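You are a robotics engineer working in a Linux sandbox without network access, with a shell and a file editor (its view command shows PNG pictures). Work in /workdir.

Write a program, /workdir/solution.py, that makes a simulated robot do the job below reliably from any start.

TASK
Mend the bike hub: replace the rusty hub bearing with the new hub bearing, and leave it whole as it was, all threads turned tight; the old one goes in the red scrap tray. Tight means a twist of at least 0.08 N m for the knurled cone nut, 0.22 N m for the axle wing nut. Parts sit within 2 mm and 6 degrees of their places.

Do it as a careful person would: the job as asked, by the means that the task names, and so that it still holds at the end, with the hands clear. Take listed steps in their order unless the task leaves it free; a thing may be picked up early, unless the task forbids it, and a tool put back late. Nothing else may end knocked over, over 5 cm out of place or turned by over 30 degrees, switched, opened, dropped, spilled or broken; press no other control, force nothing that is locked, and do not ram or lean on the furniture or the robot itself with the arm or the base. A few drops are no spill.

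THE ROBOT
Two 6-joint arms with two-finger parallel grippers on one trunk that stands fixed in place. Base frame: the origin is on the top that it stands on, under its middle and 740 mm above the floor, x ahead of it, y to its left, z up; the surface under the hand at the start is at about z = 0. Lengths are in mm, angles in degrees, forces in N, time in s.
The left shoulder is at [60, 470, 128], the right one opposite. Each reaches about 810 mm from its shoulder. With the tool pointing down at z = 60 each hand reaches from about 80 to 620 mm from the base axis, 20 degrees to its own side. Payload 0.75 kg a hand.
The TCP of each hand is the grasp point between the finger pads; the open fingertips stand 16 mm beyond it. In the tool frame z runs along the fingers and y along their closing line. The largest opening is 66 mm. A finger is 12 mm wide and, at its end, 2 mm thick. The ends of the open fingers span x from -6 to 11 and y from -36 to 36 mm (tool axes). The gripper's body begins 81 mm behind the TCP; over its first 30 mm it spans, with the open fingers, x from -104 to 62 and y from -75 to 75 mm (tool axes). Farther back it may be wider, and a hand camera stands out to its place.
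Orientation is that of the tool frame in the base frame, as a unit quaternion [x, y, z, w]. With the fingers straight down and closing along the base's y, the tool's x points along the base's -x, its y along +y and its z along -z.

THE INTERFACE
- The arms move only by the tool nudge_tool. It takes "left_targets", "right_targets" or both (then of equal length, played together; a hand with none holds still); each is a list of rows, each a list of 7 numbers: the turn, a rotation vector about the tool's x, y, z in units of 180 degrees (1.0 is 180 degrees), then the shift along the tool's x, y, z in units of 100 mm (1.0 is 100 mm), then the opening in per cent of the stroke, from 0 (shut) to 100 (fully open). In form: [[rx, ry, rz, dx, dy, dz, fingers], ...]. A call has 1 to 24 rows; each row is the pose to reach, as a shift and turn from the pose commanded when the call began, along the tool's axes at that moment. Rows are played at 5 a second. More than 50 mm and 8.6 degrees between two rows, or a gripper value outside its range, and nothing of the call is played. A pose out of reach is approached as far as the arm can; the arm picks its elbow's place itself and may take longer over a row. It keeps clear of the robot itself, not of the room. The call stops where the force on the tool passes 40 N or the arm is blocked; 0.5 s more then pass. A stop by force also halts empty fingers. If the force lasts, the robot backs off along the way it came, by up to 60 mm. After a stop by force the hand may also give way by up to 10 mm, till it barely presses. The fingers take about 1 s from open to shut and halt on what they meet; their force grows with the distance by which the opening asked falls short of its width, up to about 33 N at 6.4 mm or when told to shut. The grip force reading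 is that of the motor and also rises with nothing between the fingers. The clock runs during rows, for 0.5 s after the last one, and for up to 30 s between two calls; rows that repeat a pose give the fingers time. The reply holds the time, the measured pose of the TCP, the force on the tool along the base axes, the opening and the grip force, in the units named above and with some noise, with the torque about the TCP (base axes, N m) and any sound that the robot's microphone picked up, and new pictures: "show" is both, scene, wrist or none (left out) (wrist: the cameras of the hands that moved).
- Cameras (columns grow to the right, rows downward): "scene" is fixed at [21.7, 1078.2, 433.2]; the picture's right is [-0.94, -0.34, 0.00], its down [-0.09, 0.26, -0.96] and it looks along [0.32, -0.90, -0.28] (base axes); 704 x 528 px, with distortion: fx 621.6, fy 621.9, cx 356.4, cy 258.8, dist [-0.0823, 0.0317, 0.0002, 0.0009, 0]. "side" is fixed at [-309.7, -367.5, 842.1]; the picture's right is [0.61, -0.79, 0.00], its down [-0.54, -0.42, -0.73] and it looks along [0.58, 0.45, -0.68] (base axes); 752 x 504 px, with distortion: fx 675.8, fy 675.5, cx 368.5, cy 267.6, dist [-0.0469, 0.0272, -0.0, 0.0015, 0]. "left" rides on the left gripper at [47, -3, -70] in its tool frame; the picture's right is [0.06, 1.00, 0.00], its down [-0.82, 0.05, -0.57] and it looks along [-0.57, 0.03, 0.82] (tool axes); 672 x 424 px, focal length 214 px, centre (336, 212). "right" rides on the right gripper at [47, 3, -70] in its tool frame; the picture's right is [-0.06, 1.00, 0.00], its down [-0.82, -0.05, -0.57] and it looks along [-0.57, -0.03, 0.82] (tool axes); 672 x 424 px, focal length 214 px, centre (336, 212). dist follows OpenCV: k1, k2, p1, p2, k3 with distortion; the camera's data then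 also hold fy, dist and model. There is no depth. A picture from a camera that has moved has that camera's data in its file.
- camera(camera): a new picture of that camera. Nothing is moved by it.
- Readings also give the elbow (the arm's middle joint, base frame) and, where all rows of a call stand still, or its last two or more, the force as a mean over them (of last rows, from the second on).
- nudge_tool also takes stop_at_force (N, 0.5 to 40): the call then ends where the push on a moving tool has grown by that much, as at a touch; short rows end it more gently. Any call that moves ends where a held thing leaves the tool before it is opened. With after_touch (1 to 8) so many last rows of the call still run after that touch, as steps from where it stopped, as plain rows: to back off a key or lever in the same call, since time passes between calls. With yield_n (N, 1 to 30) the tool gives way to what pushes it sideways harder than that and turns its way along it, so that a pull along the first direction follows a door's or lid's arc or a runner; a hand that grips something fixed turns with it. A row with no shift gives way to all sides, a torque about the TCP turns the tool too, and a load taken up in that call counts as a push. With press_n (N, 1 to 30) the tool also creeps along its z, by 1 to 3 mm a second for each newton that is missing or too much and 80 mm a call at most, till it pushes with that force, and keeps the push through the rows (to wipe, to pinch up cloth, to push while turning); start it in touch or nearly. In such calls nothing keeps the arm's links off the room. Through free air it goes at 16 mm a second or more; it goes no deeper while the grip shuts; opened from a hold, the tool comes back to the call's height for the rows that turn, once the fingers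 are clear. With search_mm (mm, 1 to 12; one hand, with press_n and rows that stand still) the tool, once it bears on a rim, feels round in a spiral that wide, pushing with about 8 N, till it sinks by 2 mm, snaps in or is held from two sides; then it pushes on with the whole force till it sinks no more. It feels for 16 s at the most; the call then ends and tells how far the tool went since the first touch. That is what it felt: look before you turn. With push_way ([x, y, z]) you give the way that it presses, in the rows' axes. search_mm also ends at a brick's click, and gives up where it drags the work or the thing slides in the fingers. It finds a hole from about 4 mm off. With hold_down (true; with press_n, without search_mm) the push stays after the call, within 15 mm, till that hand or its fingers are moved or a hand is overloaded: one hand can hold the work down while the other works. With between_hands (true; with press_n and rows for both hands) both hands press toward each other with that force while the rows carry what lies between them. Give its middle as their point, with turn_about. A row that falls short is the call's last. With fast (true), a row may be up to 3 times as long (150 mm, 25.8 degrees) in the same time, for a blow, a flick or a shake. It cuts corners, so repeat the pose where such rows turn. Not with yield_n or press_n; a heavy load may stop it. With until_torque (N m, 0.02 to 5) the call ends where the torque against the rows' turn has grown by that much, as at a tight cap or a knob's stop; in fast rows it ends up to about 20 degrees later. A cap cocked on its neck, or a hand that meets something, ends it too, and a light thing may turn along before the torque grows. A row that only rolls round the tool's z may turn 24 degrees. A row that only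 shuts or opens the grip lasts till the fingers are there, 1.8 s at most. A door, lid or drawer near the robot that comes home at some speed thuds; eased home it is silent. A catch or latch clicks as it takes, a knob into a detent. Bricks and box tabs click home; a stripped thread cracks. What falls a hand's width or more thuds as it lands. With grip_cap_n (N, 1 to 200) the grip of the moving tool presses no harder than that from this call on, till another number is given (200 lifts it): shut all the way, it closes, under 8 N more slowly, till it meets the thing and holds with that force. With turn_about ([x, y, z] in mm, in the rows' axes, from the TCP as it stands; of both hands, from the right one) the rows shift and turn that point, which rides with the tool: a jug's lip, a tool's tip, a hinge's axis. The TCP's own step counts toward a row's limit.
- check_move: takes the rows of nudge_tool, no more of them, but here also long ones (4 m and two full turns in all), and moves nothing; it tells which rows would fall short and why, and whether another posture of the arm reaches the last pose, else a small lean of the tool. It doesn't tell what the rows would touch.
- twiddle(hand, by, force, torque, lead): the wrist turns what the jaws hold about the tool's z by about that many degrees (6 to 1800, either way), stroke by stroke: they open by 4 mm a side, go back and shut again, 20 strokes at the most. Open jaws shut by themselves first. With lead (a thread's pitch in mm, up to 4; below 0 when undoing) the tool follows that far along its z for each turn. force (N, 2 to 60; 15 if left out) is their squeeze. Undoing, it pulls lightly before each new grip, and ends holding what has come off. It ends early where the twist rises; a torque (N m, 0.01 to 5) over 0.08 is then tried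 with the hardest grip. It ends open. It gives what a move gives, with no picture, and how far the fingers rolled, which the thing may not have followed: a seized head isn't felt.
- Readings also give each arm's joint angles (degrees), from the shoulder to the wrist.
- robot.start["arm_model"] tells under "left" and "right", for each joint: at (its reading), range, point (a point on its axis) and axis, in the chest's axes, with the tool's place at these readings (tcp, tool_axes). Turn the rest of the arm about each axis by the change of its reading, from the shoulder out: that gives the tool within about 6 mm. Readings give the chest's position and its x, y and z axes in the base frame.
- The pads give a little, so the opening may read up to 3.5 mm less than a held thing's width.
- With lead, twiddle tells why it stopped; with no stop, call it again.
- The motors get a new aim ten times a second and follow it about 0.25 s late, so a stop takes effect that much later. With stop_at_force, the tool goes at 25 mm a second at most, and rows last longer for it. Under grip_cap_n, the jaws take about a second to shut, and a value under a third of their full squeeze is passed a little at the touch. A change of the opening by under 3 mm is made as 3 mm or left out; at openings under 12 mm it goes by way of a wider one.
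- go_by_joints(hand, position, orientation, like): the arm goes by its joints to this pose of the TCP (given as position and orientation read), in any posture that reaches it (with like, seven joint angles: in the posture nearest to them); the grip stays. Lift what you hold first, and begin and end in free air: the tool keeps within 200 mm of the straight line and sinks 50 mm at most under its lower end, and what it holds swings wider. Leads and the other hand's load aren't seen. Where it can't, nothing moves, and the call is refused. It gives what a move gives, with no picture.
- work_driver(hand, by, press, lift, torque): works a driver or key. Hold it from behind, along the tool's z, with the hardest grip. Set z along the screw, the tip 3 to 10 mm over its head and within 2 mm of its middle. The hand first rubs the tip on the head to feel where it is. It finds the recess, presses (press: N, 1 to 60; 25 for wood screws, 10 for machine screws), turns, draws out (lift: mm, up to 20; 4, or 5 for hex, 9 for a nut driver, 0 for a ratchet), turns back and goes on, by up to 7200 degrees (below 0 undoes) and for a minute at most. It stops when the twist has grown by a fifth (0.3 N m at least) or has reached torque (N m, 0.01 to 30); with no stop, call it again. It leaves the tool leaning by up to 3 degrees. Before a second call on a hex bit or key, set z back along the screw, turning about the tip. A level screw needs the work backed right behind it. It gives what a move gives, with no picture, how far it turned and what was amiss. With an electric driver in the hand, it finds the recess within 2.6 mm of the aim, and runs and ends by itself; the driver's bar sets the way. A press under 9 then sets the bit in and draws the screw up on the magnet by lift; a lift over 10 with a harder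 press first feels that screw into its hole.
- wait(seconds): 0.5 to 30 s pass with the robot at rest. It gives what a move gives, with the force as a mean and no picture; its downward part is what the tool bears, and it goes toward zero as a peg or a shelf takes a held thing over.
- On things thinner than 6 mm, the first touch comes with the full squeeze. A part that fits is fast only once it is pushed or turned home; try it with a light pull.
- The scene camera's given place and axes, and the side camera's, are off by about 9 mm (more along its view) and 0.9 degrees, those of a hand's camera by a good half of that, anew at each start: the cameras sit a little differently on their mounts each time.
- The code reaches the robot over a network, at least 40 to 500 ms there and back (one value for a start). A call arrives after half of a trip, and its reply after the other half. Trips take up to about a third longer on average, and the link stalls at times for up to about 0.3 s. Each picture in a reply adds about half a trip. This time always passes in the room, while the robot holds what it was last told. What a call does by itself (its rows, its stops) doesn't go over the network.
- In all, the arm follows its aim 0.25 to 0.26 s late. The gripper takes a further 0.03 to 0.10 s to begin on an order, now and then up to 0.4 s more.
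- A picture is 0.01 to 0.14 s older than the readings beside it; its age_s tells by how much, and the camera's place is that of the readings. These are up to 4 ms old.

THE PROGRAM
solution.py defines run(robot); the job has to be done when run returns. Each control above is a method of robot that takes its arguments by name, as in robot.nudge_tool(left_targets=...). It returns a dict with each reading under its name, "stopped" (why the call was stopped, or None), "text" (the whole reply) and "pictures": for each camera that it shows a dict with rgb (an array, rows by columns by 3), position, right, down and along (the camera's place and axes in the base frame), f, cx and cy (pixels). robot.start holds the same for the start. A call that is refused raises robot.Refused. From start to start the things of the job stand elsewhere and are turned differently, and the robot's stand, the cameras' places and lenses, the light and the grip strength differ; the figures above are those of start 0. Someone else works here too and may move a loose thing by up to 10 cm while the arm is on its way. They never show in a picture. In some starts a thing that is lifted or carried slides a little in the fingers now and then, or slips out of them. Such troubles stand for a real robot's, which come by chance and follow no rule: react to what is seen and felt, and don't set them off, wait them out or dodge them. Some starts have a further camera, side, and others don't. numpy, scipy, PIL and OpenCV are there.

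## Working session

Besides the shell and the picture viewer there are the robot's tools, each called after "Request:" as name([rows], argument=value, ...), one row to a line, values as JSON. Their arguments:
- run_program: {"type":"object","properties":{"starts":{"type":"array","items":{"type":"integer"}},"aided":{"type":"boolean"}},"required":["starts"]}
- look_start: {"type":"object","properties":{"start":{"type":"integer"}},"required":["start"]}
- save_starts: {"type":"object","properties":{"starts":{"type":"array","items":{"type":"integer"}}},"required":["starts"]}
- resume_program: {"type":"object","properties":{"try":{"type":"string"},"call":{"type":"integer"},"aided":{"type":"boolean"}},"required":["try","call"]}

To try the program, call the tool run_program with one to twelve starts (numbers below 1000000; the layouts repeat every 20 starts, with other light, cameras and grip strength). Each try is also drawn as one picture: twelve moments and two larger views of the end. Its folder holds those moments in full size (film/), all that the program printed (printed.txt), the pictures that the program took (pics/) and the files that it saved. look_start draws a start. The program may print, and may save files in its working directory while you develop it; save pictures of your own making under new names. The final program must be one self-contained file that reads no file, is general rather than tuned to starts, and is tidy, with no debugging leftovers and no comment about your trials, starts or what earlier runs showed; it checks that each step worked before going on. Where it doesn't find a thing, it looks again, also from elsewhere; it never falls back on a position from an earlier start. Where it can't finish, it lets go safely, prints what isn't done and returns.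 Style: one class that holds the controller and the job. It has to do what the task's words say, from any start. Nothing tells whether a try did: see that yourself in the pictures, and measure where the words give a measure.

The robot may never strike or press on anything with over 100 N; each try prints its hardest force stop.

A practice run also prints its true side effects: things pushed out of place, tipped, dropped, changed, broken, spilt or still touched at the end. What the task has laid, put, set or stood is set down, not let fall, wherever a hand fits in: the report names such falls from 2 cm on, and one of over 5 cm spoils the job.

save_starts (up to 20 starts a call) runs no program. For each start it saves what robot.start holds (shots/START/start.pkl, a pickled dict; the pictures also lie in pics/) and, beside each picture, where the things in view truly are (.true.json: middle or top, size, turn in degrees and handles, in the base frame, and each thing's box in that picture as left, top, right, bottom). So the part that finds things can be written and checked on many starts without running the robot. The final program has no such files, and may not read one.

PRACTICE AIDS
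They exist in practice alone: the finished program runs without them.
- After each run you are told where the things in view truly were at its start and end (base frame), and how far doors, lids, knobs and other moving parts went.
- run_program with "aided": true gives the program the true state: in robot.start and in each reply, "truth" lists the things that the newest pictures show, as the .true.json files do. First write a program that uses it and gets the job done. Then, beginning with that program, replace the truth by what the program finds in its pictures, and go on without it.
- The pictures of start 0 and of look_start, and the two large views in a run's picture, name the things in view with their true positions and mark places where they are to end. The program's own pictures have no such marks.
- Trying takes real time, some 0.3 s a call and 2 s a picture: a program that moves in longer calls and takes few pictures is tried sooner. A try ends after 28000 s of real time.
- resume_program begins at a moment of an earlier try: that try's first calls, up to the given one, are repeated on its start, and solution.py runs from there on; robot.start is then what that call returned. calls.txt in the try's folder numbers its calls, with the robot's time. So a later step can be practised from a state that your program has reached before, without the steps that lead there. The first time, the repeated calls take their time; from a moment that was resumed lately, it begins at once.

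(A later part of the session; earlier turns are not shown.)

```bash
cd /workdir; sed -n 1,480p dev/job.py
```

```text
"""Replaces the bearing of a bike hub that stands upright on its axle.

The left arm does all the work. Its hand camera fits edge models of the parts to find them and, with a
Kalman filter, to calibrate the arm at the hub. Lengths are in mm, angles in degrees.
"""
from types import SimpleNamespace

import cv2
import numpy as np
from scipy import ndimage
from scipy.spatial.transform import Rotation

# ---------------------------------------------------------------- rigid motions

UP = np.array([0.0, 0.0, 1.0])
FINGERS_DOWN = np.diag([-1.0, 1.0, -1.0])


def rot(vector):
    return cv2.Rodrigues(np.asarray(vector, float))[0]


def rotvec(matrix):
    return Rotation.from_matrix(matrix[:3, :3]).as_rotvec()


def pose(place=(0, 0, 0), turn=None):
    frame = np.eye(4)
    frame[:3, 3] = place
    if turn is not None:
        frame[:3, :3] = turn
    return frame


def inverse(frame):
    return pose(-frame[:3, :3].T @ frame[:3, 3], frame[:3, :3].T)


def apply(frame, points):
    return np.asarray(points, float) @ frame[:3, :3].T + frame[:3, 3]


def nudge(step):
    """A small motion: a shift and a rotation vector."""
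    return pose(step[:3], rot(np.radians(step[3:6])))


def step_of(frame):
    return np.r_[frame[:3, 3], np.degrees(rotvec(frame))]


def miss_of(frame, target):
    return np.r_[target[:3, 3] - frame[:3, 3], np.degrees(rotvec(target[:3, :3] @ frame[:3, :3].T))]


def spin(degrees):
    return rot(UP * np.radians(degrees))


def upright(x, y, z=0.0, turn=0.0):
    return pose((x, y, z), spin(turn))


def raised(frame, by):
    return pose(frame[:3, 3] + UP * by, frame[:3, :3])


def hand_turn(heading, tilt=0.0):
    """Fingers down, then swung by `tilt` toward `heading`; the camera looks along `heading`."""
    return spin(heading) @ rot([0, -np.radians(tilt), 0]) @ FINGERS_DOWN


def turn_of(frame):
    """The turn of a part, or the heading of the hand."""
    return np.degrees(np.arctan2(-frame[0, 1], frame[1, 1]))


def tilt_of(frame):
    return np.degrees(np.arccos(min(abs(frame[2, 2]), 1)))


def wrap(angle, period=360.0):
    return (angle + period / 2) % period - period / 2


def unit(vectors):
    return vectors / (np.linalg.norm(vectors, axis=-1, keepdims=True) + 1e-12)


def lattice(*ranges):
    return np.stack(np.meshgrid(*ranges, indexing="ij"), -1).reshape(-1, len(ranges))


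def around(reach, step):
    return np.arange(-int(reach / step), int(reach / step) + 1) * float(step)


# ---------------------------------------------------------------- shapes

def polar(radius, degrees, height):
    angle = np.radians(degrees)
    return np.stack(np.broadcast_arrays(radius * np.cos(angle), radius * np.sin(angle), height), -1)


def ring(radius, count=48, centre=(0, 0)):
    return polar(radius, np.arange(count) * 360 / count, 0)[:, :2] + centre


def oblong(half_x, half_y, centre=(0, 0)):
    return np.array([[1, 1], [-1, 1], [-1, -1], [1, -1]]) * [half_x, half_y] + np.array(centre, float)


def toothed(count, root, tip, root_share, tip_share):
    share = np.tile([-root_share, -tip_share, tip_share, root_share], count)
    return polar(np.tile([root, tip, tip, root], count), (np.repeat(np.arange(count), 4) + share) * 360 / count, 0)[:, :2]


def along_outline(outline, pieces, phase):
    side = np.roll(outline, -1, 0) - outline
    share = (np.arange(pieces) + phase) / pieces
    points = outline[:, None] + side[:, None] * share[:, None]
    return points.reshape(-1, outline.shape[1]), np.repeat(side, pieces, 0)


def solid(outline, low, high, edges="", pieces=1, taper=1.0, bore=0.0):
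    """An upright prism or cone. `edges` names those that show: t top, f far top, b near bottom,
    s sides, h bore."""
    centre = outline.mean(0)
    dense = along_outline(outline, max(1, 256 // len(outline)), 0)[0] - centre
    angle = np.arctan2(dense[:, 1], dense[:, 0])
    order = np.argsort(angle)
    return dict(outline=outline, low=low, high=high, edges=edges, pieces=pieces, taper=taper, bore=bore,
                centre=centre, angle=angle[order], reach=np.hypot(*dense[order].T))


def wire(corners, pieces, closed=True):
    """Edges without a body, through points in space."""
    points, sides = along_outline(np.array(corners, float), pieces, 0.5)
    count = len(points) if closed else -pieces
    return dict(points=points[:count], sides=sides[:count])


def moved(shape, turn, height):
    """The shape turned about its axis and raised."""
    frame = upright(0, 0, height, turn)
    return [dict(points=apply(frame, body["points"]), sides=body["sides"] @ frame[:3, :3].T) if "points" in body else
            solid(body["outline"] @ frame[:2, :2].T, body["low"] + height, body["high"] + height,
                  body["edges"], body["pieces"], body["taper"], body["bore"]) for body in shape]


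def body_edges(body, eye):
    """Points on the edges of a body, their directions and whether they face the eye."""
    if "points" in body:
        return [(body["points"], body["sides"], np.ones(len(body["points"]), bool))]
    found = []
    centre, low, high = body["centre"], body["low"], body["high"]
    radius = body["reach"].max()
    slope = radius * (body["taper"] - 1) / (high - low)
    for kind in body["edges"]:
        if kind == "s":
            away, count = eye[:2] - centre, body["pieces"] * 4
            half = np.arccos(np.clip((radius + slope * (eye[2] - low)) / (np.hypot(*away) + 1e-9), -1, 1))
            height = low + (high - low) * (np.arange(count) + 0.5) / count
            for angle in np.degrees(np.arctan2(away[1], away[0]) + np.array([half, -half])):
                points = polar(radius + slope * (height - low), angle, height) + [*centre, 0]
                found.append((points, np.tile(polar(slope, angle, 1), (count, 1)), np.full(count, half > 0.2)))
            continue
        height = low if kind == "b" else high
        outline = centre + (body["outline"] - centre) * (1 if kind == "b" else body["taper"])
        if kind == "h":
            outline = ring(body["bore"], 32)
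        points, sides = along_outline(outline, body["pieces"] if len(outline) not in (32, 48) else 1, 0.5)
        facing = ((eye[:2] - points) * unit(sides[:, ::-1] * [1, -1])).sum(1) > slope * (eye[2] - height)
        shown = {"b": facing, "f": ~facing}.get(kind, np.ones(len(points), bool))
        found.append((np.c_[points, np.full(len(points), height)], np.c_[sides, np.zeros(len(points))], shown))
    return found


def hidden(shape, points, eye, grow=-0.35):
    """Which points the shape hides from the eye; all in the shape's frame."""
    blocked = np.zeros(len(points), bool)
    for body in (body for body in shape if "low" in body):
        low, high = body["low"], body["high"]
        height = np.linspace(low + 0.05, high - 0.05, int((high - low) / 2) + 2)
        share = (height - points[:, 2:]) / (eye[2] - points[:, 2:] + 1e-9)
        cut = points[:, None, :2] + share[..., None] * (eye[:2] - points[:, None, :2]) - body["centre"]
        radius = np.hypot(cut[..., 0], cut[..., 1])
        reach = np.interp(np.arctan2(cut[..., 1], cut[..., 0]), body["angle"], body["reach"])
        reach = reach * (1 + (body["taper"] - 1) * (height - low) / (high - low))
        walled = (radius > body["bore"] - grow) | (body["bore"] == 0)
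        blocked |= ((share > 0) & (share < 1) & (radius < reach + grow) & walled).any(1)
    return blocked


def shape_edges(shape, eye):
    found = [edge for body in shape for edge in body_edges(body, eye)]
    points, sides, shown = (np.concatenate(column) for column in zip(*found))
    points, sides = points[shown], unit(sides[shown])
    shown = ~hidden(shape, points, eye)
    return points[shown], sides[shown]


def finger_edges(gap):
    """The straight outlines of both fingertips in the tool frame."""
    lines = [((8.0, 1.34, 16), (13.5, 13.95, -12), 20), ((7.5, 0, 16), (-1.9, -0.1, 16), 10),
             ((-1.9, -0.1, 16), (-14.9, 3.5, -20), 20)]
    points, sides = [], []
    for side in (-1, 1):
        for start, end, count in lines:
            way = np.subtract(end, start)
            points.append((start + way * np.linspace(0.12, 0.88, count)[:, None] + [0, gap / 2, 0]) * [1, side, 1])
            sides.append(np.tile(way * [1, side, 1], (count, 1)))
    return np.vstack(points), unit(np.vstack(sides))


def hand_points(gap):
    """Points over the hand in the tool frame: rail, bracket, camera, wrist and fingers."""
    boxes = [(-42, 28, 76, -62, -102), (-106, -40, 25, -92, -140), (30, 64, 16, -64, -98), (-35, 35, 35, -110, -240)]
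    points = [lattice(np.linspace(back, front, 5), np.linspace(-side, side, side // 9 + 2), np.linspace(near, far, 3))
              for back, front, side, near, far in boxes]
    for z, back, front, thick in ((16, -3, 9, 3), (2, -8, 11, 9), (-12, -13, 14, 15), (-30, -21, 18, 24), (-48, -29, 22, 34)):
        points.append(lattice((back, front), np.outer((-1, 1), (gap / 2, gap / 2 + thick)).ravel(), (z,)))
    return np.vstack(points)


# ---------------------------------------------------------------- the hub

AXLE_TIP = 165.0
STAND = [solid(oblong(35, 54.8), 0, 8, "fb", 20), solid(oblong(19.8, 27.3), 8, 33.3),
         *(solid(ring(6.3, 6, centre), 8, 12.8, "t", 2) for centre in oblong(23, 43)),
         solid(ring(8.8), 33.3, 55), solid(ring(4.7), 55, 128, "s", 4), solid(ring(5), 128, 138),
         solid(ring(3.7), 138, 163.5, "s", 3), solid(ring(3.7), 163.5, AXLE_TIP, "f", taper=0.8)]
SHELL = [solid(ring(19), 0, 5), solid(ring(28.2), 5, 8.1, "t"), solid(ring(14), 8.1, 49.6),
         solid(ring(28.2), 49.6, 52.65, "t"), solid(ring(19), 52.65, 60), solid(ring(14.15), 60, 72, "th", bore=5.4)]
RIBS = [wire(polar(np.array([14.2, 16, 16]), middle + end, np.array([71.5, 71.5, 61])), 4, closed=False)
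        for middle in (90, 210, 330) for end in (-37, 37)]
SPROCKET_BOSS = solid(ring(21.8), 3.5, 12, "th", bore=17.13)
LUGS = [wire(polar(np.array([17.2, 14.6, 14.6, 17.2]), middle + np.array([-11, -13, 13, 11]), 12), 4, closed=False)
        for middle in (30, 150, 270)]
WING_BODY = solid(ring(8.63), 0, 10.3, "th", taper=0.915, bore=4.15)
WINGS = [body for side in (-1, 1) for body in (
    wire(np.array([(7.4, 2.2, 10.3), (17.85, 2.2, 19), (17.85, -2.2, 19), (7.4, -2.2, 10.3)]) * [side, 1, 1], 5),
    solid(oblong(2.5, 2.2, (side * 10.5, 0)), 3, 10.8), solid(oblong(5, 2.2, (side * 18, 0)), 8, 15))]


def part(label, seat, size, tip, width, opening, paint, shape, plain=None, turn_steps=(), grips=(0, 15), stops=(168,),
         pitch=0.0, entry=0.0, stroke=0.0, twist=0.0):
    """A part of the hub.

    seat: its height on the axle; size: radius and height; tip: height of the fingertips over its bottom;
    width, opening: finger gap on it and round it; paint: colour, radius and height of a ring on its top;
    shape, plain: its model with and without what depends on its turn; turn_steps: spans and steps in which
    its turn is sought; grips: first and step of the headings that suit it; stops: heights at which it is
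    aimed on its way down. Nuts have a pitch, the height at which the thread takes, the hand's stroke and
    the twist to tighten with.
    """
    return SimpleNamespace(label=label, seat=seat, radius=size[0], height=size[1], tip=tip, width=width,
                           opening=opening, paint=paint, shape=shape, plain=plain or shape, turn_steps=turn_steps,
                           grips=grips, stops=stops, pitch=pitch, entry=entry, stroke=stroke, twist=twist)


PARTS = dict(
    old=part("rusty bearing", 55, (14.3, 9), 1.0, 28.2, 46, ("rust", 12, 9),
             [solid(ring(14.3), 0, 9, "bsfh", bore=5.2)]),
    new=part("new bearing", 55, (14.3, 9), 1.5, 28.2, 44, ("blue", 10.1, 9),
             [solid(ring(14.3), 0, 8.9, bore=5), solid(ring(11.95), 8.9, 9, "th", bore=8.23)]),
    shell=part("hub shell", 57, (28.2, 72), 61.5, 33.2, 50, ("grey", 10, 72), SHELL + RIBS, SHELL,
               turn_steps=((120, 3),), grips=(30, 60)),
    sprocket=part("sprocket", 117, (34.5, 12), 4.8, 41.8, 58, ("grey", 19.5, 12),
                  [solid(toothed(16, 29.06, 34.45, 0.34, 0.05), 0, 3.5, "fb", 2, bore=17.13), SPROCKET_BOSS] + LUGS,
                  [solid(ring(34.5), 0, 3.5, bore=17.13), SPROCKET_BOSS],
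                  turn_steps=((22.5, 2.5), (360, 22.5)), stops=(133,)),
    cone=part("cone nut", 129, (19.7, 15), 4.8, 28.8, 44, ("gold", 10, 15),
              [solid(ring(19.72), 0, 2.2, "fb"), solid(ring(14.85), 2.2, 15, "th", bore=5.14)],
              stops=(168, 141), pitch=1.0, entry=135, stroke=320, twist=0.24),
    spacer=part("spacer", 144, (10.8, 12), 2.5, 20.4, 38, ("grey", 7.8, 12),
                [solid(ring(10.75), 0, 12, "bsf", bore=4.5)]),
    wing=part("wing nut", 156, (23, 19), 2.5, 15.2, 60, ("grey", 6, 10.3), [WING_BODY] + WINGS, [WING_BODY],
              turn_steps=((180, 5),), grips=(0, 180), pitch=1.25, entry=164, stroke=180, twist=0.42))
OVER_BEARING = ["shell", "sprocket", "cone", "spacer", "wing"]
BEARING_STEP = 136.0
TRAY = SimpleNamespace(half=np.array([70, 55]), rim=25, floor=4)

# ---------------------------------------------------------------- pictures


def project(view, points):
    """Pixels of points given in the camera's frame."""
    return points[..., :2] / np.maximum(points[..., 2:], 1e-3) * view.f + view.centre


def sample(view, mask, points):
    """A mask at points given in the camera's frame; what is out of sight counts as unset."""
    column, row = np.moveaxis(np.clip(project(view, points) + 0.5, 0, np.array(mask.shape[::-1]) - 1).astype(int), -1, 0)
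    return (mask & view.clear)[row, column] & (points[..., 2] > 10)


def colour_masks(rgb):
    """Sorts the pixels by their colour, measured against that of the green table."""
    level = np.log(cv2.GaussianBlur(rgb.astype(np.float32), (0, 0), 0.8) + 6)
    over_red, over_blue = level[..., 1] - level[..., 0], level[..., 1] - level[..., 2]
    green = (over_red > 0.08) & (over_blue > 0.2)
    if green.any():
        over_red, over_blue = over_red - np.median(over_red[green]), over_blue - np.median(over_blue[green])
    table = (over_red > -0.15) & (over_red < 0.2) & (over_blue > -0.17) & (over_blue < 0.3)
    return dict(table=table, grey=~table & (np.hypot(over_red + 0.26, over_blue + 0.22) < 0.2), blue=over_blue < -0.4,
                gold=(over_red < -0.3) & (over_blue > 0.2), red=(over_red < -0.75) & (over_blue < 0.1),
                rust=(over_red < -0.36) & (over_red > -0.85) & (np.abs(over_blue) < 0.3))


def stress_hue(colours):
    """Relative colours with hue stressed over brightness, so that shadows count little."""
    grey = colours.mean(-1, keepdims=True)
    return (colours - grey) * 2.0 + grey * 0.6


def make_view(picture, joints, gap):
    soft = cv2.GaussianBlur(picture["rgb"].astype(np.float32) + 12, (0, 0), 0.6)
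    softer = cv2.GaussianBlur(stress_hue(np.log(soft)), (0, 0), 1.0)
    return SimpleNamespace(soft=soft, slopes=[cv2.Sobel(softer, -1, 1 - k, k) / 8 for k in (0, 1)],
                           colours=colour_masks(picture["rgb"]), f=picture["f"], joints=joints, gap=gap,
                           centre=np.array([picture["cx"], picture["cy"]]) - 0.5)


def edge_profiles(view, pixels, normals, span, step=0.5):
    """The strength of colour change across each point, for offsets along its normal."""
    offsets = np.arange(-span - step, span + step * 1.5, step)
    colours = 0
    for aside in (-0.8, 0, 0.8):
        at = pixels[:, None] + normals[:, None] * offsets[:, None] + aside * normals[:, None, ::-1] * [-1, 1]
        colours += cv2.remap(view.soft, at.astype(np.float32), None, cv2.INTER_CUBIC, borderMode=cv2.BORDER_REPLICATE)
    colours = stress_hue(colours / colours.mean(1, keepdims=True))
    return offsets[1:-1], np.linalg.norm(colours[:, 2:] - colours[:, :-2], axis=2) / (2 * step)


def edge_pixels(view, frame, points, sides):
    pixels = project(view, apply(frame, points))
    return pixels, unit((project(view, apply(frame, points + sides * 0.1)) - pixels)[:, ::-1] * [1, -1])


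def fit_edges(view, outline, frame, cover, guess=None, spans=(4, 3, 2)):
    """Moves a model onto the edges in a picture.

    The model is expected at `frame` in the camera's frame, with covariance `cover`; `outline(frame)` gives
    its visible edge points and their directions. Returns the step from there, the information gained on
    it and the share of points that lie on an edge.
    """
    step = np.zeros(6) if guess is None else step_of(inverse(frame) @ guess)
    prior, gained = np.linalg.inv(cover), np.zeros((6, 6))
    for span in spans + (None,):
        points, sides = outline(frame @ nudge(step))
        if len(points) < 12:
            return step, gained, 0.0
        pixels, normals = edge_pixels(view, frame @ nudge(step), points, sides)
        offsets, strength = edge_profiles(view, pixels, normals, span or 2)
        if span is None:
            matched = (np.abs(offsets[strength.argmax(1)]) <= 1) & (strength.max(1) > 0.05)
            view.drawn.append((pixels, matched))  # DEV
            return step, gained, matched.mean()
        slopes = np.stack([((project(view, apply(frame @ nudge(step + d), points)) - pixels) * normals).sum(1) * 1e3
                           for d in np.eye(6) * 1e-3], 1)
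        appeal = (strength ** 3 / (strength ** 2 + 0.15 ** 2) / (strength.max(1, keepdims=True) + 1e-6)) ** 2
        move = np.zeros(6)
        for width in np.geomspace(span * 0.6, max(span * 0.2, 0.6), 8):
            weight = appeal * np.exp(-0.5 * ((offsets - (slopes @ move)[:, None]) / width) ** 2)
            total = weight.sum(1) + 1e-9
            trust = total / (total + 0.5) / (width * 1.5) ** 2
            gained = slopes.T @ (slopes * trust[:, None])
            move = np.linalg.solve(gained + prior, slopes.T @ (trust * (weight @ offsets) / total) - prior @ step)
        step = step + move


def best_placing(view, outline, frames, shifts):
    """Of all frames and shifts, both in the camera's frame, the pair that puts a model best on the edges."""
    best, top = frames[0], 0.0
    for frame in frames:
        points, sides = outline(frame)
        if len(points) < 12:
            continue
        normals = edge_pixels(view, frame, points, sides)[1].astype(np.float32)
        at = project(view, apply(frame, points) + shifts[:, None]).astype(np.float32)
        across = sum(cv2.remap(view.slopes[k], at, None, cv2.INTER_LINEAR) * normals[:, k, None] for k in (0, 1))
        score = np.minimum(np.linalg.norm(across, axis=2), 0.15).mean(1)
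        if score.max() > top:
            best, top = pose(shifts[score.argmax()]) @ frame, score.max()
    return best


# ---------------------------------------------------------------- the robot

JOINTS = [0, 1, 3, 4, 5, 6]
SLACK = np.array([0.15, 0.65, 0.35, 0.18, 0.25, 0.15])
ROLL_END = 162.0
RIGHT_HAND_REST = np.array([300.0, -470.0, 325.0])
SURVEY_PLACES = [(160, 160), (170, 320), (300, 40), (150, -20), (320, 200), (250, -150)]
SURVEY_HEIGHT = 330.0
CRUISE_HEIGHT = 197.0

# The filter's state: joint offsets, joint sag, camera mount, arm base, the hub's x, y and turn, and a rest
# that holds only near the present posture.
OFFSET, SAG, MOUNT, BASE, HUB, LOCAL = (slice(*ends) for ends in ((0, 6), (6, 12), (12, 18), (18, 24), (24, 27), (27, 33)))
SPREAD = np.r_[[1.5] * 6, 0.01, 0.3, 0.4, 1, 1, 0.01, 7, 7, 7, 0.6, 0.6, 0.6, 0.1, 0.1, 4, 0.3, 0.3, 0.01,
               20, 20, 4, 0.8, 0.8, 0.8, 0.15, 0.15, 0.15]

# The map of heights over the table: first cell, cell size and cell count along x, y and z.
MAP_START, MAP_STEP, MAP_SIZE = np.array([-140, -400, 0]), np.array([4, 4, 8]), (180, 240, 36)
MAP_CELLS = (lattice(np.arange(MAP_SIZE[0]), np.arange(MAP_SIZE[1])) * MAP_STEP[:2] + MAP_START[:2]).reshape(*MAP_SIZE[:2], 2)
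TRUNK = [((0, 0), 46, 85)] + [((-0.5 * (top - 100), 0), 28, top) for top in range(120, 300, 30)]


class HubMender:
    """Controls the left arm and does the job. A step that fails raises RuntimeError and is tried again."""

    def __init__(self, robot):
        self.robot, self.reply = robot, robot.start
        model, chest = robot.start["arm_model"]["left"], np.array(robot.start["chest position"])
        self.home = np.array(model["at"])[JOINTS]
        self.limits = np.array(model["range"])[JOINTS]
        self.pivots = np.array(model["point"])[JOINTS] + chest
        self.axes = unit(np.array(model["axis"])[JOINTS])
        self.home_tool = pose(model["tcp"] + chest, Rotation.from_matrix(np.transpose(model["tool_axes"])).as_matrix())
        picture = robot.start["pictures"]["left"]
        axes = Rotation.from_matrix(np.transpose([picture[key] for key in ("right", "down", "along")])).as_matrix()
        self.given_mount = inverse(self.read_pose("left")) @ pose(picture["position"], axes)
        self.state, self.cover = np.zeros(len(SPREAD)), np.diag(SPREAD ** 2)
        self.joints = self.filtered_at = self.read_joints()
        self.slack, self.opening = SLACK.copy(), 66.0
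        self.resync()
        self.stack = {name: PARTS[name].seat for name in ["old"] + OVER_BEARING}
        self.turns, self.loose, self.tight = {}, {}, set()
        self.held = self.grasp = self.first_grasp = self.tray = self.heights = None
        self.idle_twist = 0.05

    # ------------------------------------------------------------ arm model

    def chain(self, joints):
        """The tool's pose as the robot reads it, with each joint's pivot and axis."""
        turn, shift, pivots, axes = np.eye(3), np.zeros(3), [], []
        for pivot, axis, angle in zip(self.pivots, self.axes, np.radians(joints - self.home)):
            pivots.append(turn @ pivot + shift)
            axes.append(turn @ axis)
            local = rot(axes[-1] * angle)
            turn, shift = local @ turn, local @ (shift - pivots[-1]) + pivots[-1]
        return pose(shift, turn) @ self.home_tool, np.array(pivots), np.array(axes)

    def jacobian(self, joints):
        tool, pivots, axes = self.chain(joints)
        return np.vstack([np.radians(np.cross(axes, tool[:3, 3] - pivots).T), axes.T])

    def weight_torques(self, joints):
        tool, pivots, axes = self.chain(joints)
        centres = np.array([(pivots[1] + pivots[2]) / 2, (pivots[2] + pivots[4]) / 2, apply(tool, (-8, 0, -120))])
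        weights = np.array([0.8, 0.7, 0.9]) * 9.81e-3 * (np.arange(6)[:, None] <= [1, 2, 5])
        return ((np.cross(centres - pivots[:, None], -UP) * axes[:, None]).sum(2) * weights).sum(1)

    def tool_at(self, joints, state=None):
        """Where the tool truly is at these joint readings."""
        state = self.state if state is None else state
        tool = nudge(state[BASE]) @ self.chain(joints + state[OFFSET] + state[SAG] * self.weight_torques(joints))[0]
        return pose(tool[:3, 3] + state[LOCAL][:3], rot(np.radians(state[LOCAL][3:])) @ tool[:3, :3])

    def mount(self, state=None):
        return self.given_mount @ nudge((self.state if state is None else state)[MOUNT])

    def in_camera(self, view, frame=None, state=None):
        """A frame of the room as the camera of a view sees it."""
        room = inverse(self.tool_at(view.joints, state) @ self.mount(state))
        return room if frame is None else room @ frame

    def solve(self, target, joints):
        joints = np.array(joints, float)
        for _ in range(30):
            miss = miss_of(self.tool_at(joints), target)
            if np.abs(miss).max() < 0.02:
                inside = (joints > self.limits[:, 0] + 3).all() and (joints < self.limits[:, 1] - 3).all()
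                return joints if inside and joints[2] > 10 and abs(joints[3]) < 85 and joints[4] > 12 else None
            change = np.linalg.lstsq(self.jacobian(joints), miss, rcond=None)[0]
            joints += change * min(1, 20 / (np.abs(change).max() + 1e-9))
        return None
```

```bash
cd /workdir; sed -n 480,900p dev/job.py
```

```text
    def outward(self, place):
        """The heading from the shoulder to a place; there the wrist is in the middle of its roll."""
        return np.degrees(np.arctan2(*(place[:2] - self.pivots[0][:2])[::-1]))

    def reach(self, target):
        outward = self.outward(target[:3, 3])
        roll = wrap(turn_of(target) - outward)
        for seed in (roll, roll - 360 * np.sign(roll)):
            joints = self.solve(target, [-outward, 10, 70, 0, 70, seed])
            if joints is not None:
                return joints
        return None

    # ------------------------------------------------------------ readings

    def read_pose(self, hand):
        return pose(self.reply[f"{hand}_position"], Rotation.from_quat(self.reply[f"{hand}_orientation"]).as_matrix())

    def read_joints(self):
        """The joint readings, made finer by the reading of the tool's place."""
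        joints = np.array(self.reply["left_joint angles"])[JOINTS]
        slopes = self.jacobian(joints)[:3]
        miss = self.reply["left_position"] - self.chain(joints)[0][:3, 3]
        return joints + slopes.T @ np.linalg.solve(slopes @ slopes.T + 6 * np.eye(3), miss)

    @property
    def tool(self):
        return self.tool_at(self.joints)

    @property
    def gap(self):
        return self.reply["left_finger_gap"]

    @property
    def axle(self):
        return self.state[HUB][:2]

    @property
    def held_height(self):
        return (self.tool @ self.grasp)[2, 3]

    # ------------------------------------------------------------ motion

    def resync(self):
        self.order, self.aim, self.bias = self.joints.copy(), self.joints.copy(), np.zeros(6)

    def play(self, orders, opening=None, free=True, **options):
        """Plays joint orders as rows. In free air, learns each joint's offset and dead band on the way."""
        self.opening = self.opening if opening is None else opening
        fine = [self.order]
        for order in orders:
            step = step_of(inverse(self.chain(fine[-1])[0]) @ self.chain(order)[0])
            rolls = np.abs(order - fine[-1])[:5].max() < 1e-6
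            count = int(max(np.linalg.norm(step[:3]) / 44, np.abs(order - fine[-1])[5] / 23 if rolls
                            else np.linalg.norm(step[3:]) / 8)) + 1
            fine += list(np.linspace(fine[-1], order, count + 1)[1:])
        for first in range(1, len(fine), 24):
            piece, expected, way = fine[first:first + 24], self.joints, np.zeros(6)
            steps = [step_of(inverse(self.chain(self.order)[0]) @ self.chain(order)[0]) for order in piece]
            rows = [[*(step[3:] / 180), *(step[:3] / 100), self.opening / 66 * 100] for step in steps]
            self.reply = self.robot.nudge_tool(left_targets=rows, **options)
            self.joints, self.order = self.read_joints(), piece[-1]
            if self.reply["stopped"] or "short" in self.reply["text"]:
                self.resync()
                return False
        if free:
            for order in piece:
                dragged = np.clip(expected, order - self.bias - self.slack, order - self.bias + self.slack)
                expected, way = dragged, np.where(np.abs(dragged - expected) > 0.01, np.sign(dragged - expected), way)
            lag = np.clip(expected - self.joints, -0.7, 0.7)
            self.bias = np.clip(self.bias + 0.9 * lag, -2, 2)
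            self.slack = np.clip(self.slack + 0.06 * lag * way, SLACK / 2, SLACK * 2)
        return True

    def line(self, target, start, pace=30.0):
        """Joint angles along the straight way from a posture to a pose."""
        first = self.tool_at(start)
        way = miss_of(first, target)
        count = int(max(np.linalg.norm(way[:3]) / pace, np.linalg.norm(way[3:]) / 6)) + 1
        path = [start]
        for step in np.outer(np.arange(1, count + 1) / count, way):
            path.append(self.solve(pose(first[:3, 3] + step[:3], rot(np.radians(step[3:])) @ first[:3, :3]), path[-1]))
            if path[-1] is None:
                raise RuntimeError("a pose is out of reach")
        return path[1:]

    def follow(self, path, **options):
        """Plays a path, leading each joint by its dead band."""
        ways = np.clip(np.diff([self.aim] + path, axis=0) / 0.03, -1, 1)
        self.aim = path[-1]
        orders = [joints + self.bias + self.slack * way for joints, way in zip(path, ways)]
        return self.play(orders + orders[-1:], **options)

    def go(self, target, pace=30.0, **options):
        return self.follow(self.line(target, self.aim, pace), **options)

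    def rise(self, by, pace=15.0, **options):
        self.aim = self.joints.copy()
        return self.go(raised(self.tool, by), pace, **options)

    def cruise_height(self):
        """The height of the tool at which it and its load pass over the hub."""
        return CRUISE_HEIGHT + max(18, np.linalg.norm(self.grasp[:3, 3]) if self.held else 0)

    def travel(self, target, opening=None):
        """Goes up, across and down to a pose."""
        end, high = self.reach(target), self.cruise_height()
        if end is None:
            raise RuntimeError("a pose is out of reach")
        up, down = ([joints] + (self.line(raised(frame, high - frame[2, 3]), joints) if frame[2, 3] < high - 4 else [])
                    for joints, frame in ((self.joints, self.tool), (end, target)))
        dense = np.linspace(up[-1], down[-1], 9)
        steps = np.array([miss_of(self.chain(a)[0], self.chain(b)[0]) for a, b in zip(dense, dense[1:])])
        count = int(8 * max(np.linalg.norm(steps[:, :3], axis=1).max() / 36, np.linalg.norm(steps[:, 3:], axis=1).max() / 7.5)) + 1
        across = [joints + np.linalg.solve(self.jacobian(joints), [0, 0, max(high - 4 - self.tool_at(joints)[2, 3], 0), 0, 0, 0])
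                  for joints in np.linspace(up[-1], down[-1], count + 1)[1:-1]]
        self.aim = self.joints.copy()
        if not self.follow(up[1:] + across + down[::-1], opening=opening):
            raise RuntimeError("the arm was stopped on its way")

    def settle(self, target, within=1.0, height=1.0, tries=6):
        """Creeps onto a pose in single steps, each time with the fewest joints that will do."""
        scale = np.array([within, within, height, 0.8, 0.8, 1.5])
        for attempt in range(tries + 1):
            miss = miss_of(self.tool, target) / scale
            self.aim = self.joints.copy()
            if max(np.hypot(*miss[:2]), *np.abs(miss[2:])) < 1 + 0.12 * attempt:
                return True
            if attempt == tries:
                return False
            slopes, choices = self.jacobian(self.joints) / scale[:, None], []
            lead = self.order - self.bias - self.joints
            for chosen in lattice(*[(0, 1)] * 6)[1:]:
                change = np.linalg.lstsq(slopes * chosen, miss, rcond=None)[0] * chosen
                reverses = change * lead < np.abs(change) * self.slack / 2
                doubt = slopes * chosen * np.where(reverses, 0.05 + 0.2 * self.slack, 0.05)
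                choices.append((((slopes @ change - miss) ** 2).sum() + (doubt ** 2).sum(), change))
            change = min(choices, key=lambda choice: choice[0])[1]
            eased = np.clip(lead, -0.7 * self.slack, 0.7 * self.slack)
            self.play([self.joints + self.bias + np.where(change != 0, change + self.slack * np.sign(change), eased)])

    def fingers(self, opening):
        self.play([self.order], opening, free=False)

    def let_go(self, opening):
        """Takes the push off and opens the fingers."""
        self.aim = self.joints.copy()
        self.follow([self.joints], opening=opening, free=False)
        if self.gap < opening - 4:
            self.fingers(opening)
        self.held = None

    def roll(self, angle, rise=0.0, **options):
        count = int(np.ceil(abs(angle) / 22.5))
        change = np.linalg.solve(self.jacobian(self.joints), [0, 0, rise, 0, 0, 0]) * (np.arange(6) < 5)
        self.aim = self.aim + change + [0, 0, 0, 0, 0, angle]
        orders = [self.order + [0, 0, 0, 0, 0, angle * (k + 1) / count] for k in range(count)]
        if rise:
            orders = orders[:count // 2] + [order + change for order in [self.order, *orders][count // 2:]]
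        return self.play(orders, free=False, **options)

    def clear_right_hand(self):
        hand = self.read_pose("right")
        way = hand[:3, :3].T @ (RIGHT_HAND_REST - hand[:3, 3])
        if np.linalg.norm(way) > 60:
            shifts = np.linspace(0, way, min(int(np.linalg.norm(way) / 40) + 2, 25))[1:]
            self.robot.nudge_tool(right_targets=[[0, 0, 0, *(shift / 100), 100] for shift in shifts])

    # ------------------------------------------------------------ seeing

    def look(self):
        self.play([self.order], free=False, show="wrist")
        kept = np.exp(-np.abs((self.joints - self.filtered_at) / [20, 20, 20, 20, 20, 90]).sum())
        fade = np.ones(len(SPREAD))
        fade[LOCAL] = kept
        self.state, self.cover = self.state * fade, self.cover * np.outer(fade, fade)
        self.cover[LOCAL, LOCAL] += np.diag(SPREAD[LOCAL] ** 2) * (1.05 - kept ** 2)
        self.filtered_at = self.joints
        return self.last_view()

    def last_view(self):
        """The newest picture, with the pixels that the fingers leave clear."""
        view = make_view(self.reply["pictures"]["left"], self.joints, self.gap)
        covered = np.zeros(view.soft.shape[:2], np.uint8)
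        corners = np.array([(8, 1.3, 16), (7.5, 0, 16), (-1.9, 0, 16), (-27, 7, -55), (-27, 40, -55), (19, 27, -40), (17, 5, -40)])
        for side in (-1, 1):
            points = apply(inverse(self.mount()), (corners + [0, view.gap / 2, 0]) * [1, side, 1])
            cv2.fillConvexPoly(covered, cv2.convexHull(np.clip(project(view, points), -5e3, 5e3).astype(np.int32)), 1)
        covered[[0, -1]] = covered[:, [0, -1]] = 1
        view.clear = cv2.dilate(covered, np.ones((7, 7), np.uint8)) == 0
        return view

    def outline(self, view, shape, screens=()):
        """A function from a frame in the camera's to the edges of a shape there that nothing hides."""
        def edges(frame):
            points, sides = shape_edges(shape, inverse(frame)[:3, 3])
            shown = sample(view, view.clear, apply(frame, points))
            for screen, screen_frame in screens:
                back = inverse(screen_frame)
                shown &= ~hidden(screen, apply(back @ frame, points), back[:3, 3], 1.0)
            return points[shown], sides[shown]
        return edges

    def calibrate(self, view, outline, placed, guess=None, spans=(5, 3, 2)):
        """Updates the filter from a model whose frame in the camera's is placed(state)."""
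        frame = placed(self.state)
        slopes = np.stack([step_of(inverse(frame) @ placed(self.state + d)) * 1e3 for d in np.eye(len(SPREAD)) * 1e-3], 1)
        cover = slopes @ self.cover @ slopes.T
        step, gained, share = fit_edges(view, outline, frame, cover, guess, spans)
        self.note("calibrate", step, share)
        if share < 0.6:
            return False
        gain = self.cover @ slopes.T @ np.linalg.inv(cover)
        self.state = self.state + gain @ step
        self.cover = self.cover - gain @ (cover - np.linalg.inv(gained + np.linalg.inv(cover))) @ gain.T
        return True

    def see_fingers(self, view, reach=0):
        edges = finger_edges(view.gap)
        shifts = lattice(around(reach, 1), around(reach, 1), around(reach, 1.5))
        guess = best_placing(view, lambda frame: edges, [inverse(self.mount())], shifts)
        return self.calibrate(view, lambda frame: edges, lambda state: inverse(self.mount(state)), guess)

    def hub_frame(self, state=None):
        x, y, turn = (self.state if state is None else state)[HUB]
        return upright(x, y, 0, turn)

    def hub_shape(self, without=None):
        shape = list(STAND)
        for name, height in self.stack.items():
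            if name != without and not (name in ("old", "new") and "shell" in self.stack):
                known = name in self.turns and name == list(self.stack)[-1]
                shape += moved(PARTS[name].shape if known else PARTS[name].plain,
                               self.turns[name] - self.state[HUB][2] if known else 0, height)
        return shape

    def see_hub(self, view, reach=0, guess=None):
        def placed(state):
            return self.in_camera(view, self.hub_frame(state), state)
        screens = [(PARTS[self.held].shape, inverse(self.mount()) @ self.grasp)] if self.held else []
        outline, frame = self.outline(view, self.hub_shape(), screens), placed(self.state)
        if reach:
            shifts = lattice(around(reach, 1), around(reach, 1), [0]) @ frame[:3, :3].T
            guess = best_placing(view, outline, [frame], shifts)
        return self.calibrate(view, outline, placed, guess)

    def painted(self, view, name, frame):
        """The share of the part's top that has its colour, of what is in sight."""
        colour, radius, height = PARTS[name].paint
        points = apply(frame, polar(radius, np.arange(0, 360, 15), height))
        return sample(view, view.colours[colour], points).sum() / max(sample(view, view.clear, points).sum(), 6)

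    def match(self, view, name, frame, shifts, spread, screens=()):
        """Seeks a part near a frame of the room, in any turn. Returns its frame and how well it fits."""
        outline, seen = self.outline(view, PARTS[name].shape, screens), self.in_camera(view, frame)
        shifts = shifts @ seen[:3, :3].T
        for span, step in PARTS[name].turn_steps or [(0, 1)]:
            seen = best_placing(view, outline, [seen @ upright(0, 0, 0, turn) for turn in around(span / 2, step)], shifts)
            shifts = np.zeros((1, 3))
        spread = np.array([*spread, 3 if PARTS[name].turn_steps else 0.01])
        step, _, share = fit_edges(view, outline, seen, np.diag(spread ** 2))
        seen = seen @ nudge(step)
        frame = inverse(self.in_camera(view)) @ seen
        self.note("match", name, frame[:3, 3], turn_of(frame), step, share, self.painted(view, name, seen))
        return upright(*frame[:3, 3], turn_of(frame)), share * (self.painted(view, name, seen) > 0.4)

    def see_loose(self, view, name, reach=4):
        """Checks that a part lies where it is believed to, and refines that place."""
        shifts = lattice(around(reach, 0.8), around(reach, 0.8), [0])
        frame, share = self.match(view, name, self.loose[name], shifts, (2, 2, 1, 0.3, 0.3))
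        if share > 0.6:
            self.loose[name] = frame
        return share > 0.6

    def see_on_axle(self, view, name, low, high):
        """Checks that a part is the top one on the axle, between two heights, and notes its height and turn."""
        shifts = lattice(around(1, 1), around(1, 1), around((high - low) / 2, 1))
        frame, share = self.match(view, name, upright(*self.axle, (low + high) / 2, self.turns.get(name, 0)), shifts,
                                  (1, 1, 2, 0.3, 0.3), [(STAND[-4:], self.in_camera(view, self.hub_frame()))])
        if share > 0.55:
            self.turns[name] = turn_of(frame)
            return self.sighted_height(view, name, frame)
        return None

    def sighted_height(self, view, name, frame):
        return frame[2, 3]

    def see_held(self, view):
        """Measures how the part sits in the fingers."""
        name, camera = self.held, self.mount()
        outline, frame = self.outline(view, PARTS[name].shape), inverse(camera) @ self.first_grasp
        spin_spread = 3 if PARTS[name].turn_steps else 0.01
        step, _, share = fit_edges(view, outline, frame, np.diag(np.square([1, 1, 0.8, 1, 1, spin_spread])))
        self.note("held", name, (camera @ frame @ nudge(step))[:3, 3], step, share, self.gap)
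        if share < 0.7 or np.linalg.norm(step[:3]) > 1.5:
            pad = pose((2, 0, 12))
            frames = [inverse(camera) @ pad @ nudge([0, 0, 0, 0, lean, 0]) @ inverse(pad) @ self.first_grasp for lean in around(24, 4)]
            slid = best_placing(view, outline, frames, lattice(around(8, 0.8), [0], around(8, 0.8)) @ camera[:3, :3])
            further, _, better = fit_edges(view, outline, slid, np.diag(np.square([1.5, 1.5, 1.5, 3, 3, spin_spread])))
            self.note("held wide", (camera @ slid @ nudge(further))[:3, 3], step_of(inverse(frame) @ slid @ nudge(further)), better)
            if better > share + 0.03:
                frame, step, share = slid, further, better
                self.first_grasp = camera @ frame @ nudge(step)
        if share > 0.5:
            self.grasp = camera @ frame @ nudge(step)
        return share > 0.5

    # ------------------------------------------------------------ finding

    def gold_spots(self, view):
        """Where the cone nut may be: gold patches of its size, with table round them."""
        count, _, stats, centres = cv2.connectedComponentsWithStats(
            cv2.morphologyEx((view.colours["gold"] & view.clear).astype(np.uint8), cv2.MORPH_CLOSE, np.ones((9, 9))))
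        camera, spots = inverse(self.in_camera(view)), []
        for (_, _, wide, tall, area), centre in zip(stats[1:], centres[1:]):
            ray = camera[:3, :3] @ [*((centre - view.centre) / view.f), 1]
            depth = (PARTS["cone"].seat + 8 - camera[2, 3]) / min(ray[2], -1e-3)
            spot = camera[:3, 3] + ray * depth
            ground = self.in_camera(view, upright(*spot[:2]))
            table = sample(view, view.colours["table"], apply(ground, polar(90, np.arange(0, 360, 10), 0))).mean()
            if 25 < max(wide, tall) * depth / view.f < 75 and table > 0.3:
                spots.append((area * table, spot[:2]))
        return [spot for _, spot in sorted(spots, key=lambda found: -found[0])]

    def lock_on_hub(self, view, spot):
        """Finds the nuts and the stand's plate apart, as the camera's lean is still unknown, and then the whole."""
        frame = self.in_camera(view, upright(*spot))
        nuts = [body for name in ("cone", "spacer", "wing") for body in moved(PARTS[name].plain, 0, PARTS[name].seat)]
        top = best_placing(view, self.outline(view, nuts), [frame], lattice(around(10, 1), around(10, 1), [0]) @ frame[:3, :3].T)
        screens = [(self.hub_shape()[len(STAND):], top)]
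        plate = best_placing(view, self.outline(view, STAND[:6], screens), [top @ upright(0, 0, 0, turn) for turn in around(90, 5)],
                             lattice(around(20, 1.6), around(20, 1.6), [0]) @ frame[:3, :3].T)
        lean = np.cross(UP, unit(apply(inverse(plate) @ top, UP * 140)))
        foot = inverse(self.in_camera(view)) @ plate
        self.state[HUB] = *foot[:2, 3], turn_of(foot)
        return self.see_hub(view, guess=plate @ pose(turn=rot(lean)))

    def find_hub(self):
        for place in SURVEY_PLACES:
            self.travel(pose((*place, SURVEY_HEIGHT), hand_turn(self.outward(np.array(place)))), opening=66)
            view = self.look()
            self.see_fingers(view)
            if any(self.lock_on_hub(view, spot) for spot in self.gold_spots(view)[:3]):
                return view
        raise RuntimeError("the hub was not found")

    def spot_part(self, view, name):
        """Seeks a part on the whole table in one view."""
        colour, radius, height = PARTS[name].paint
        camera, angles = self.in_camera(view), np.arange(0, 360, 30)
        places = np.c_[lattice(around(300, 3), around(300, 3)) + self.tool_at(view.joints)[:2, 3], np.zeros(201 ** 2)]
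        painted = sample(view, view.colours[colour], apply(camera, places[:, None] + polar(radius, angles, height))).mean(1)
        places, painted = places[painted > 0.5], painted[painted > 0.5]
        outside = polar(PARTS[name].radius + 9, angles, height / 2)
        score = painted + sample(view, view.colours["table"], apply(camera, places[:, None] + outside)).mean(1)
        for other in [frame[:2, 3] for key, frame in self.loose.items() if key != name]:
            score[np.linalg.norm(places[:, :2] - other, axis=1) < 12] = 0
        found = []
        while len(found) < 4 and len(score) and score.max() > 1.2:
            place, colour_score = places[score.argmax()], score.max()
            score[np.linalg.norm(places - place, axis=1) < 18] = 0
            frame, share = self.match(view, name, pose(place), lattice(around(5, 1), around(5, 1), [0]), (2, 2, 0.5, 0.3, 0.3))
            self.note("spot", place, colour_score, share)
            found.append((frame, (colour_score + share) / 3))
        return max(found, key=lambda match: match[1], default=(None, 0))

    def seek_part(self, name, near):
        """Looks for a part from above, first round the place where it was last known."""
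        self.loose.pop(name, None)
        for place in [near, near, near, *np.array(SURVEY_PLACES)]:
            heading = self.outward(place) + wrap(turn_of(self.tool) - self.outward(place) + 120 + 60, 360) - 60
            self.travel(pose((*place, 260), hand_turn(heading)), opening=66)
            frame, share = self.spot_part(self.look(), name)
            if share > 0.7:
                self.loose[name] = frame
                return
        raise RuntimeError(f"the {PARTS[name].label} was not found")

    def spot_tray(self, views):
        """Finds the tray as the red oblong of the right size."""
        points = np.dstack([MAP_CELLS, np.full(MAP_SIZE[:2], TRAY.rim - 3)])
        red, table = (np.any([sample(view, view.colours[colour], apply(self.in_camera(view), points)) for view in views], 0)
                      for colour in ("red", "table"))
        labels, count = ndimage.label(ndimage.binary_opening(red & ~table, iterations=2))
        for label in range(1, count + 1):
            centre, sides, turn = cv2.minAreaRect(MAP_CELLS[labels == label].astype(np.float32))
            self.note("tray", centre, sides, turn)
            if np.abs(np.sort(sides)[::-1] - TRAY.half * 2).max() < 22:
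                self.tray = upright(*centre, 0, turn + 90 * (sides[0] < sides[1]))
                return True
        return False

    # ------------------------------------------------------------ room to move

    def map_heights(self, views):
        """Whatever lies in front of bare table or tray in some view is free; the rest may be taken."""
        self.heights = np.full(MAP_SIZE[:2], MAP_STEP[2] * MAP_SIZE[2])
        for view in views:
            bare = ndimage.binary_closing(view.colours["table"] | view.colours["red"], iterations=2)
            for height in np.arange(MAP_SIZE[2]) * MAP_STEP[2]:
                open_cells = self.heights > height
                points = np.c_[MAP_CELLS[open_cells], np.full(open_cells.sum(), height)]
                self.heights[open_cells] = np.where(sample(view, bare, apply(self.in_camera(view), points)), height, self.heights[open_cells])
        self.heights[np.linalg.norm(MAP_CELLS - self.axle, axis=2) < 72] = 0
        for frame in self.loose.values():
            self.heights[np.linalg.norm(MAP_CELLS - frame[:2, 3], axis=2) < 26] = 0
        self.heights = ndimage.grey_opening(self.heights, (4, 4))

    def room_map(self, without=()):
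        """The distance from each cell of space to the nearest thing."""
        heights = self.heights.astype(float)
        posts = TRUNK + [(frame[:2, 3], PARTS[name].radius, PARTS[name].height)
                         for name, frame in self.loose.items() if name not in without]
        cells = np.dstack([MAP_CELLS, np.zeros(MAP_SIZE[:2])])
        if "hub" not in without:
            posts += [(self.axle, 5, AXLE_TIP)] + [(self.axle, PARTS[name].radius, height + PARTS[name].height)
                                                   for name, height in self.stack.items()]
            for body in STAND[:2]:
                inside = (np.abs(apply(inverse(self.hub_frame()), cells)[..., :2]) < body["outline"][0] + 1).all(2)
                heights = np.maximum(heights, inside * (body["high"] + 4))
```

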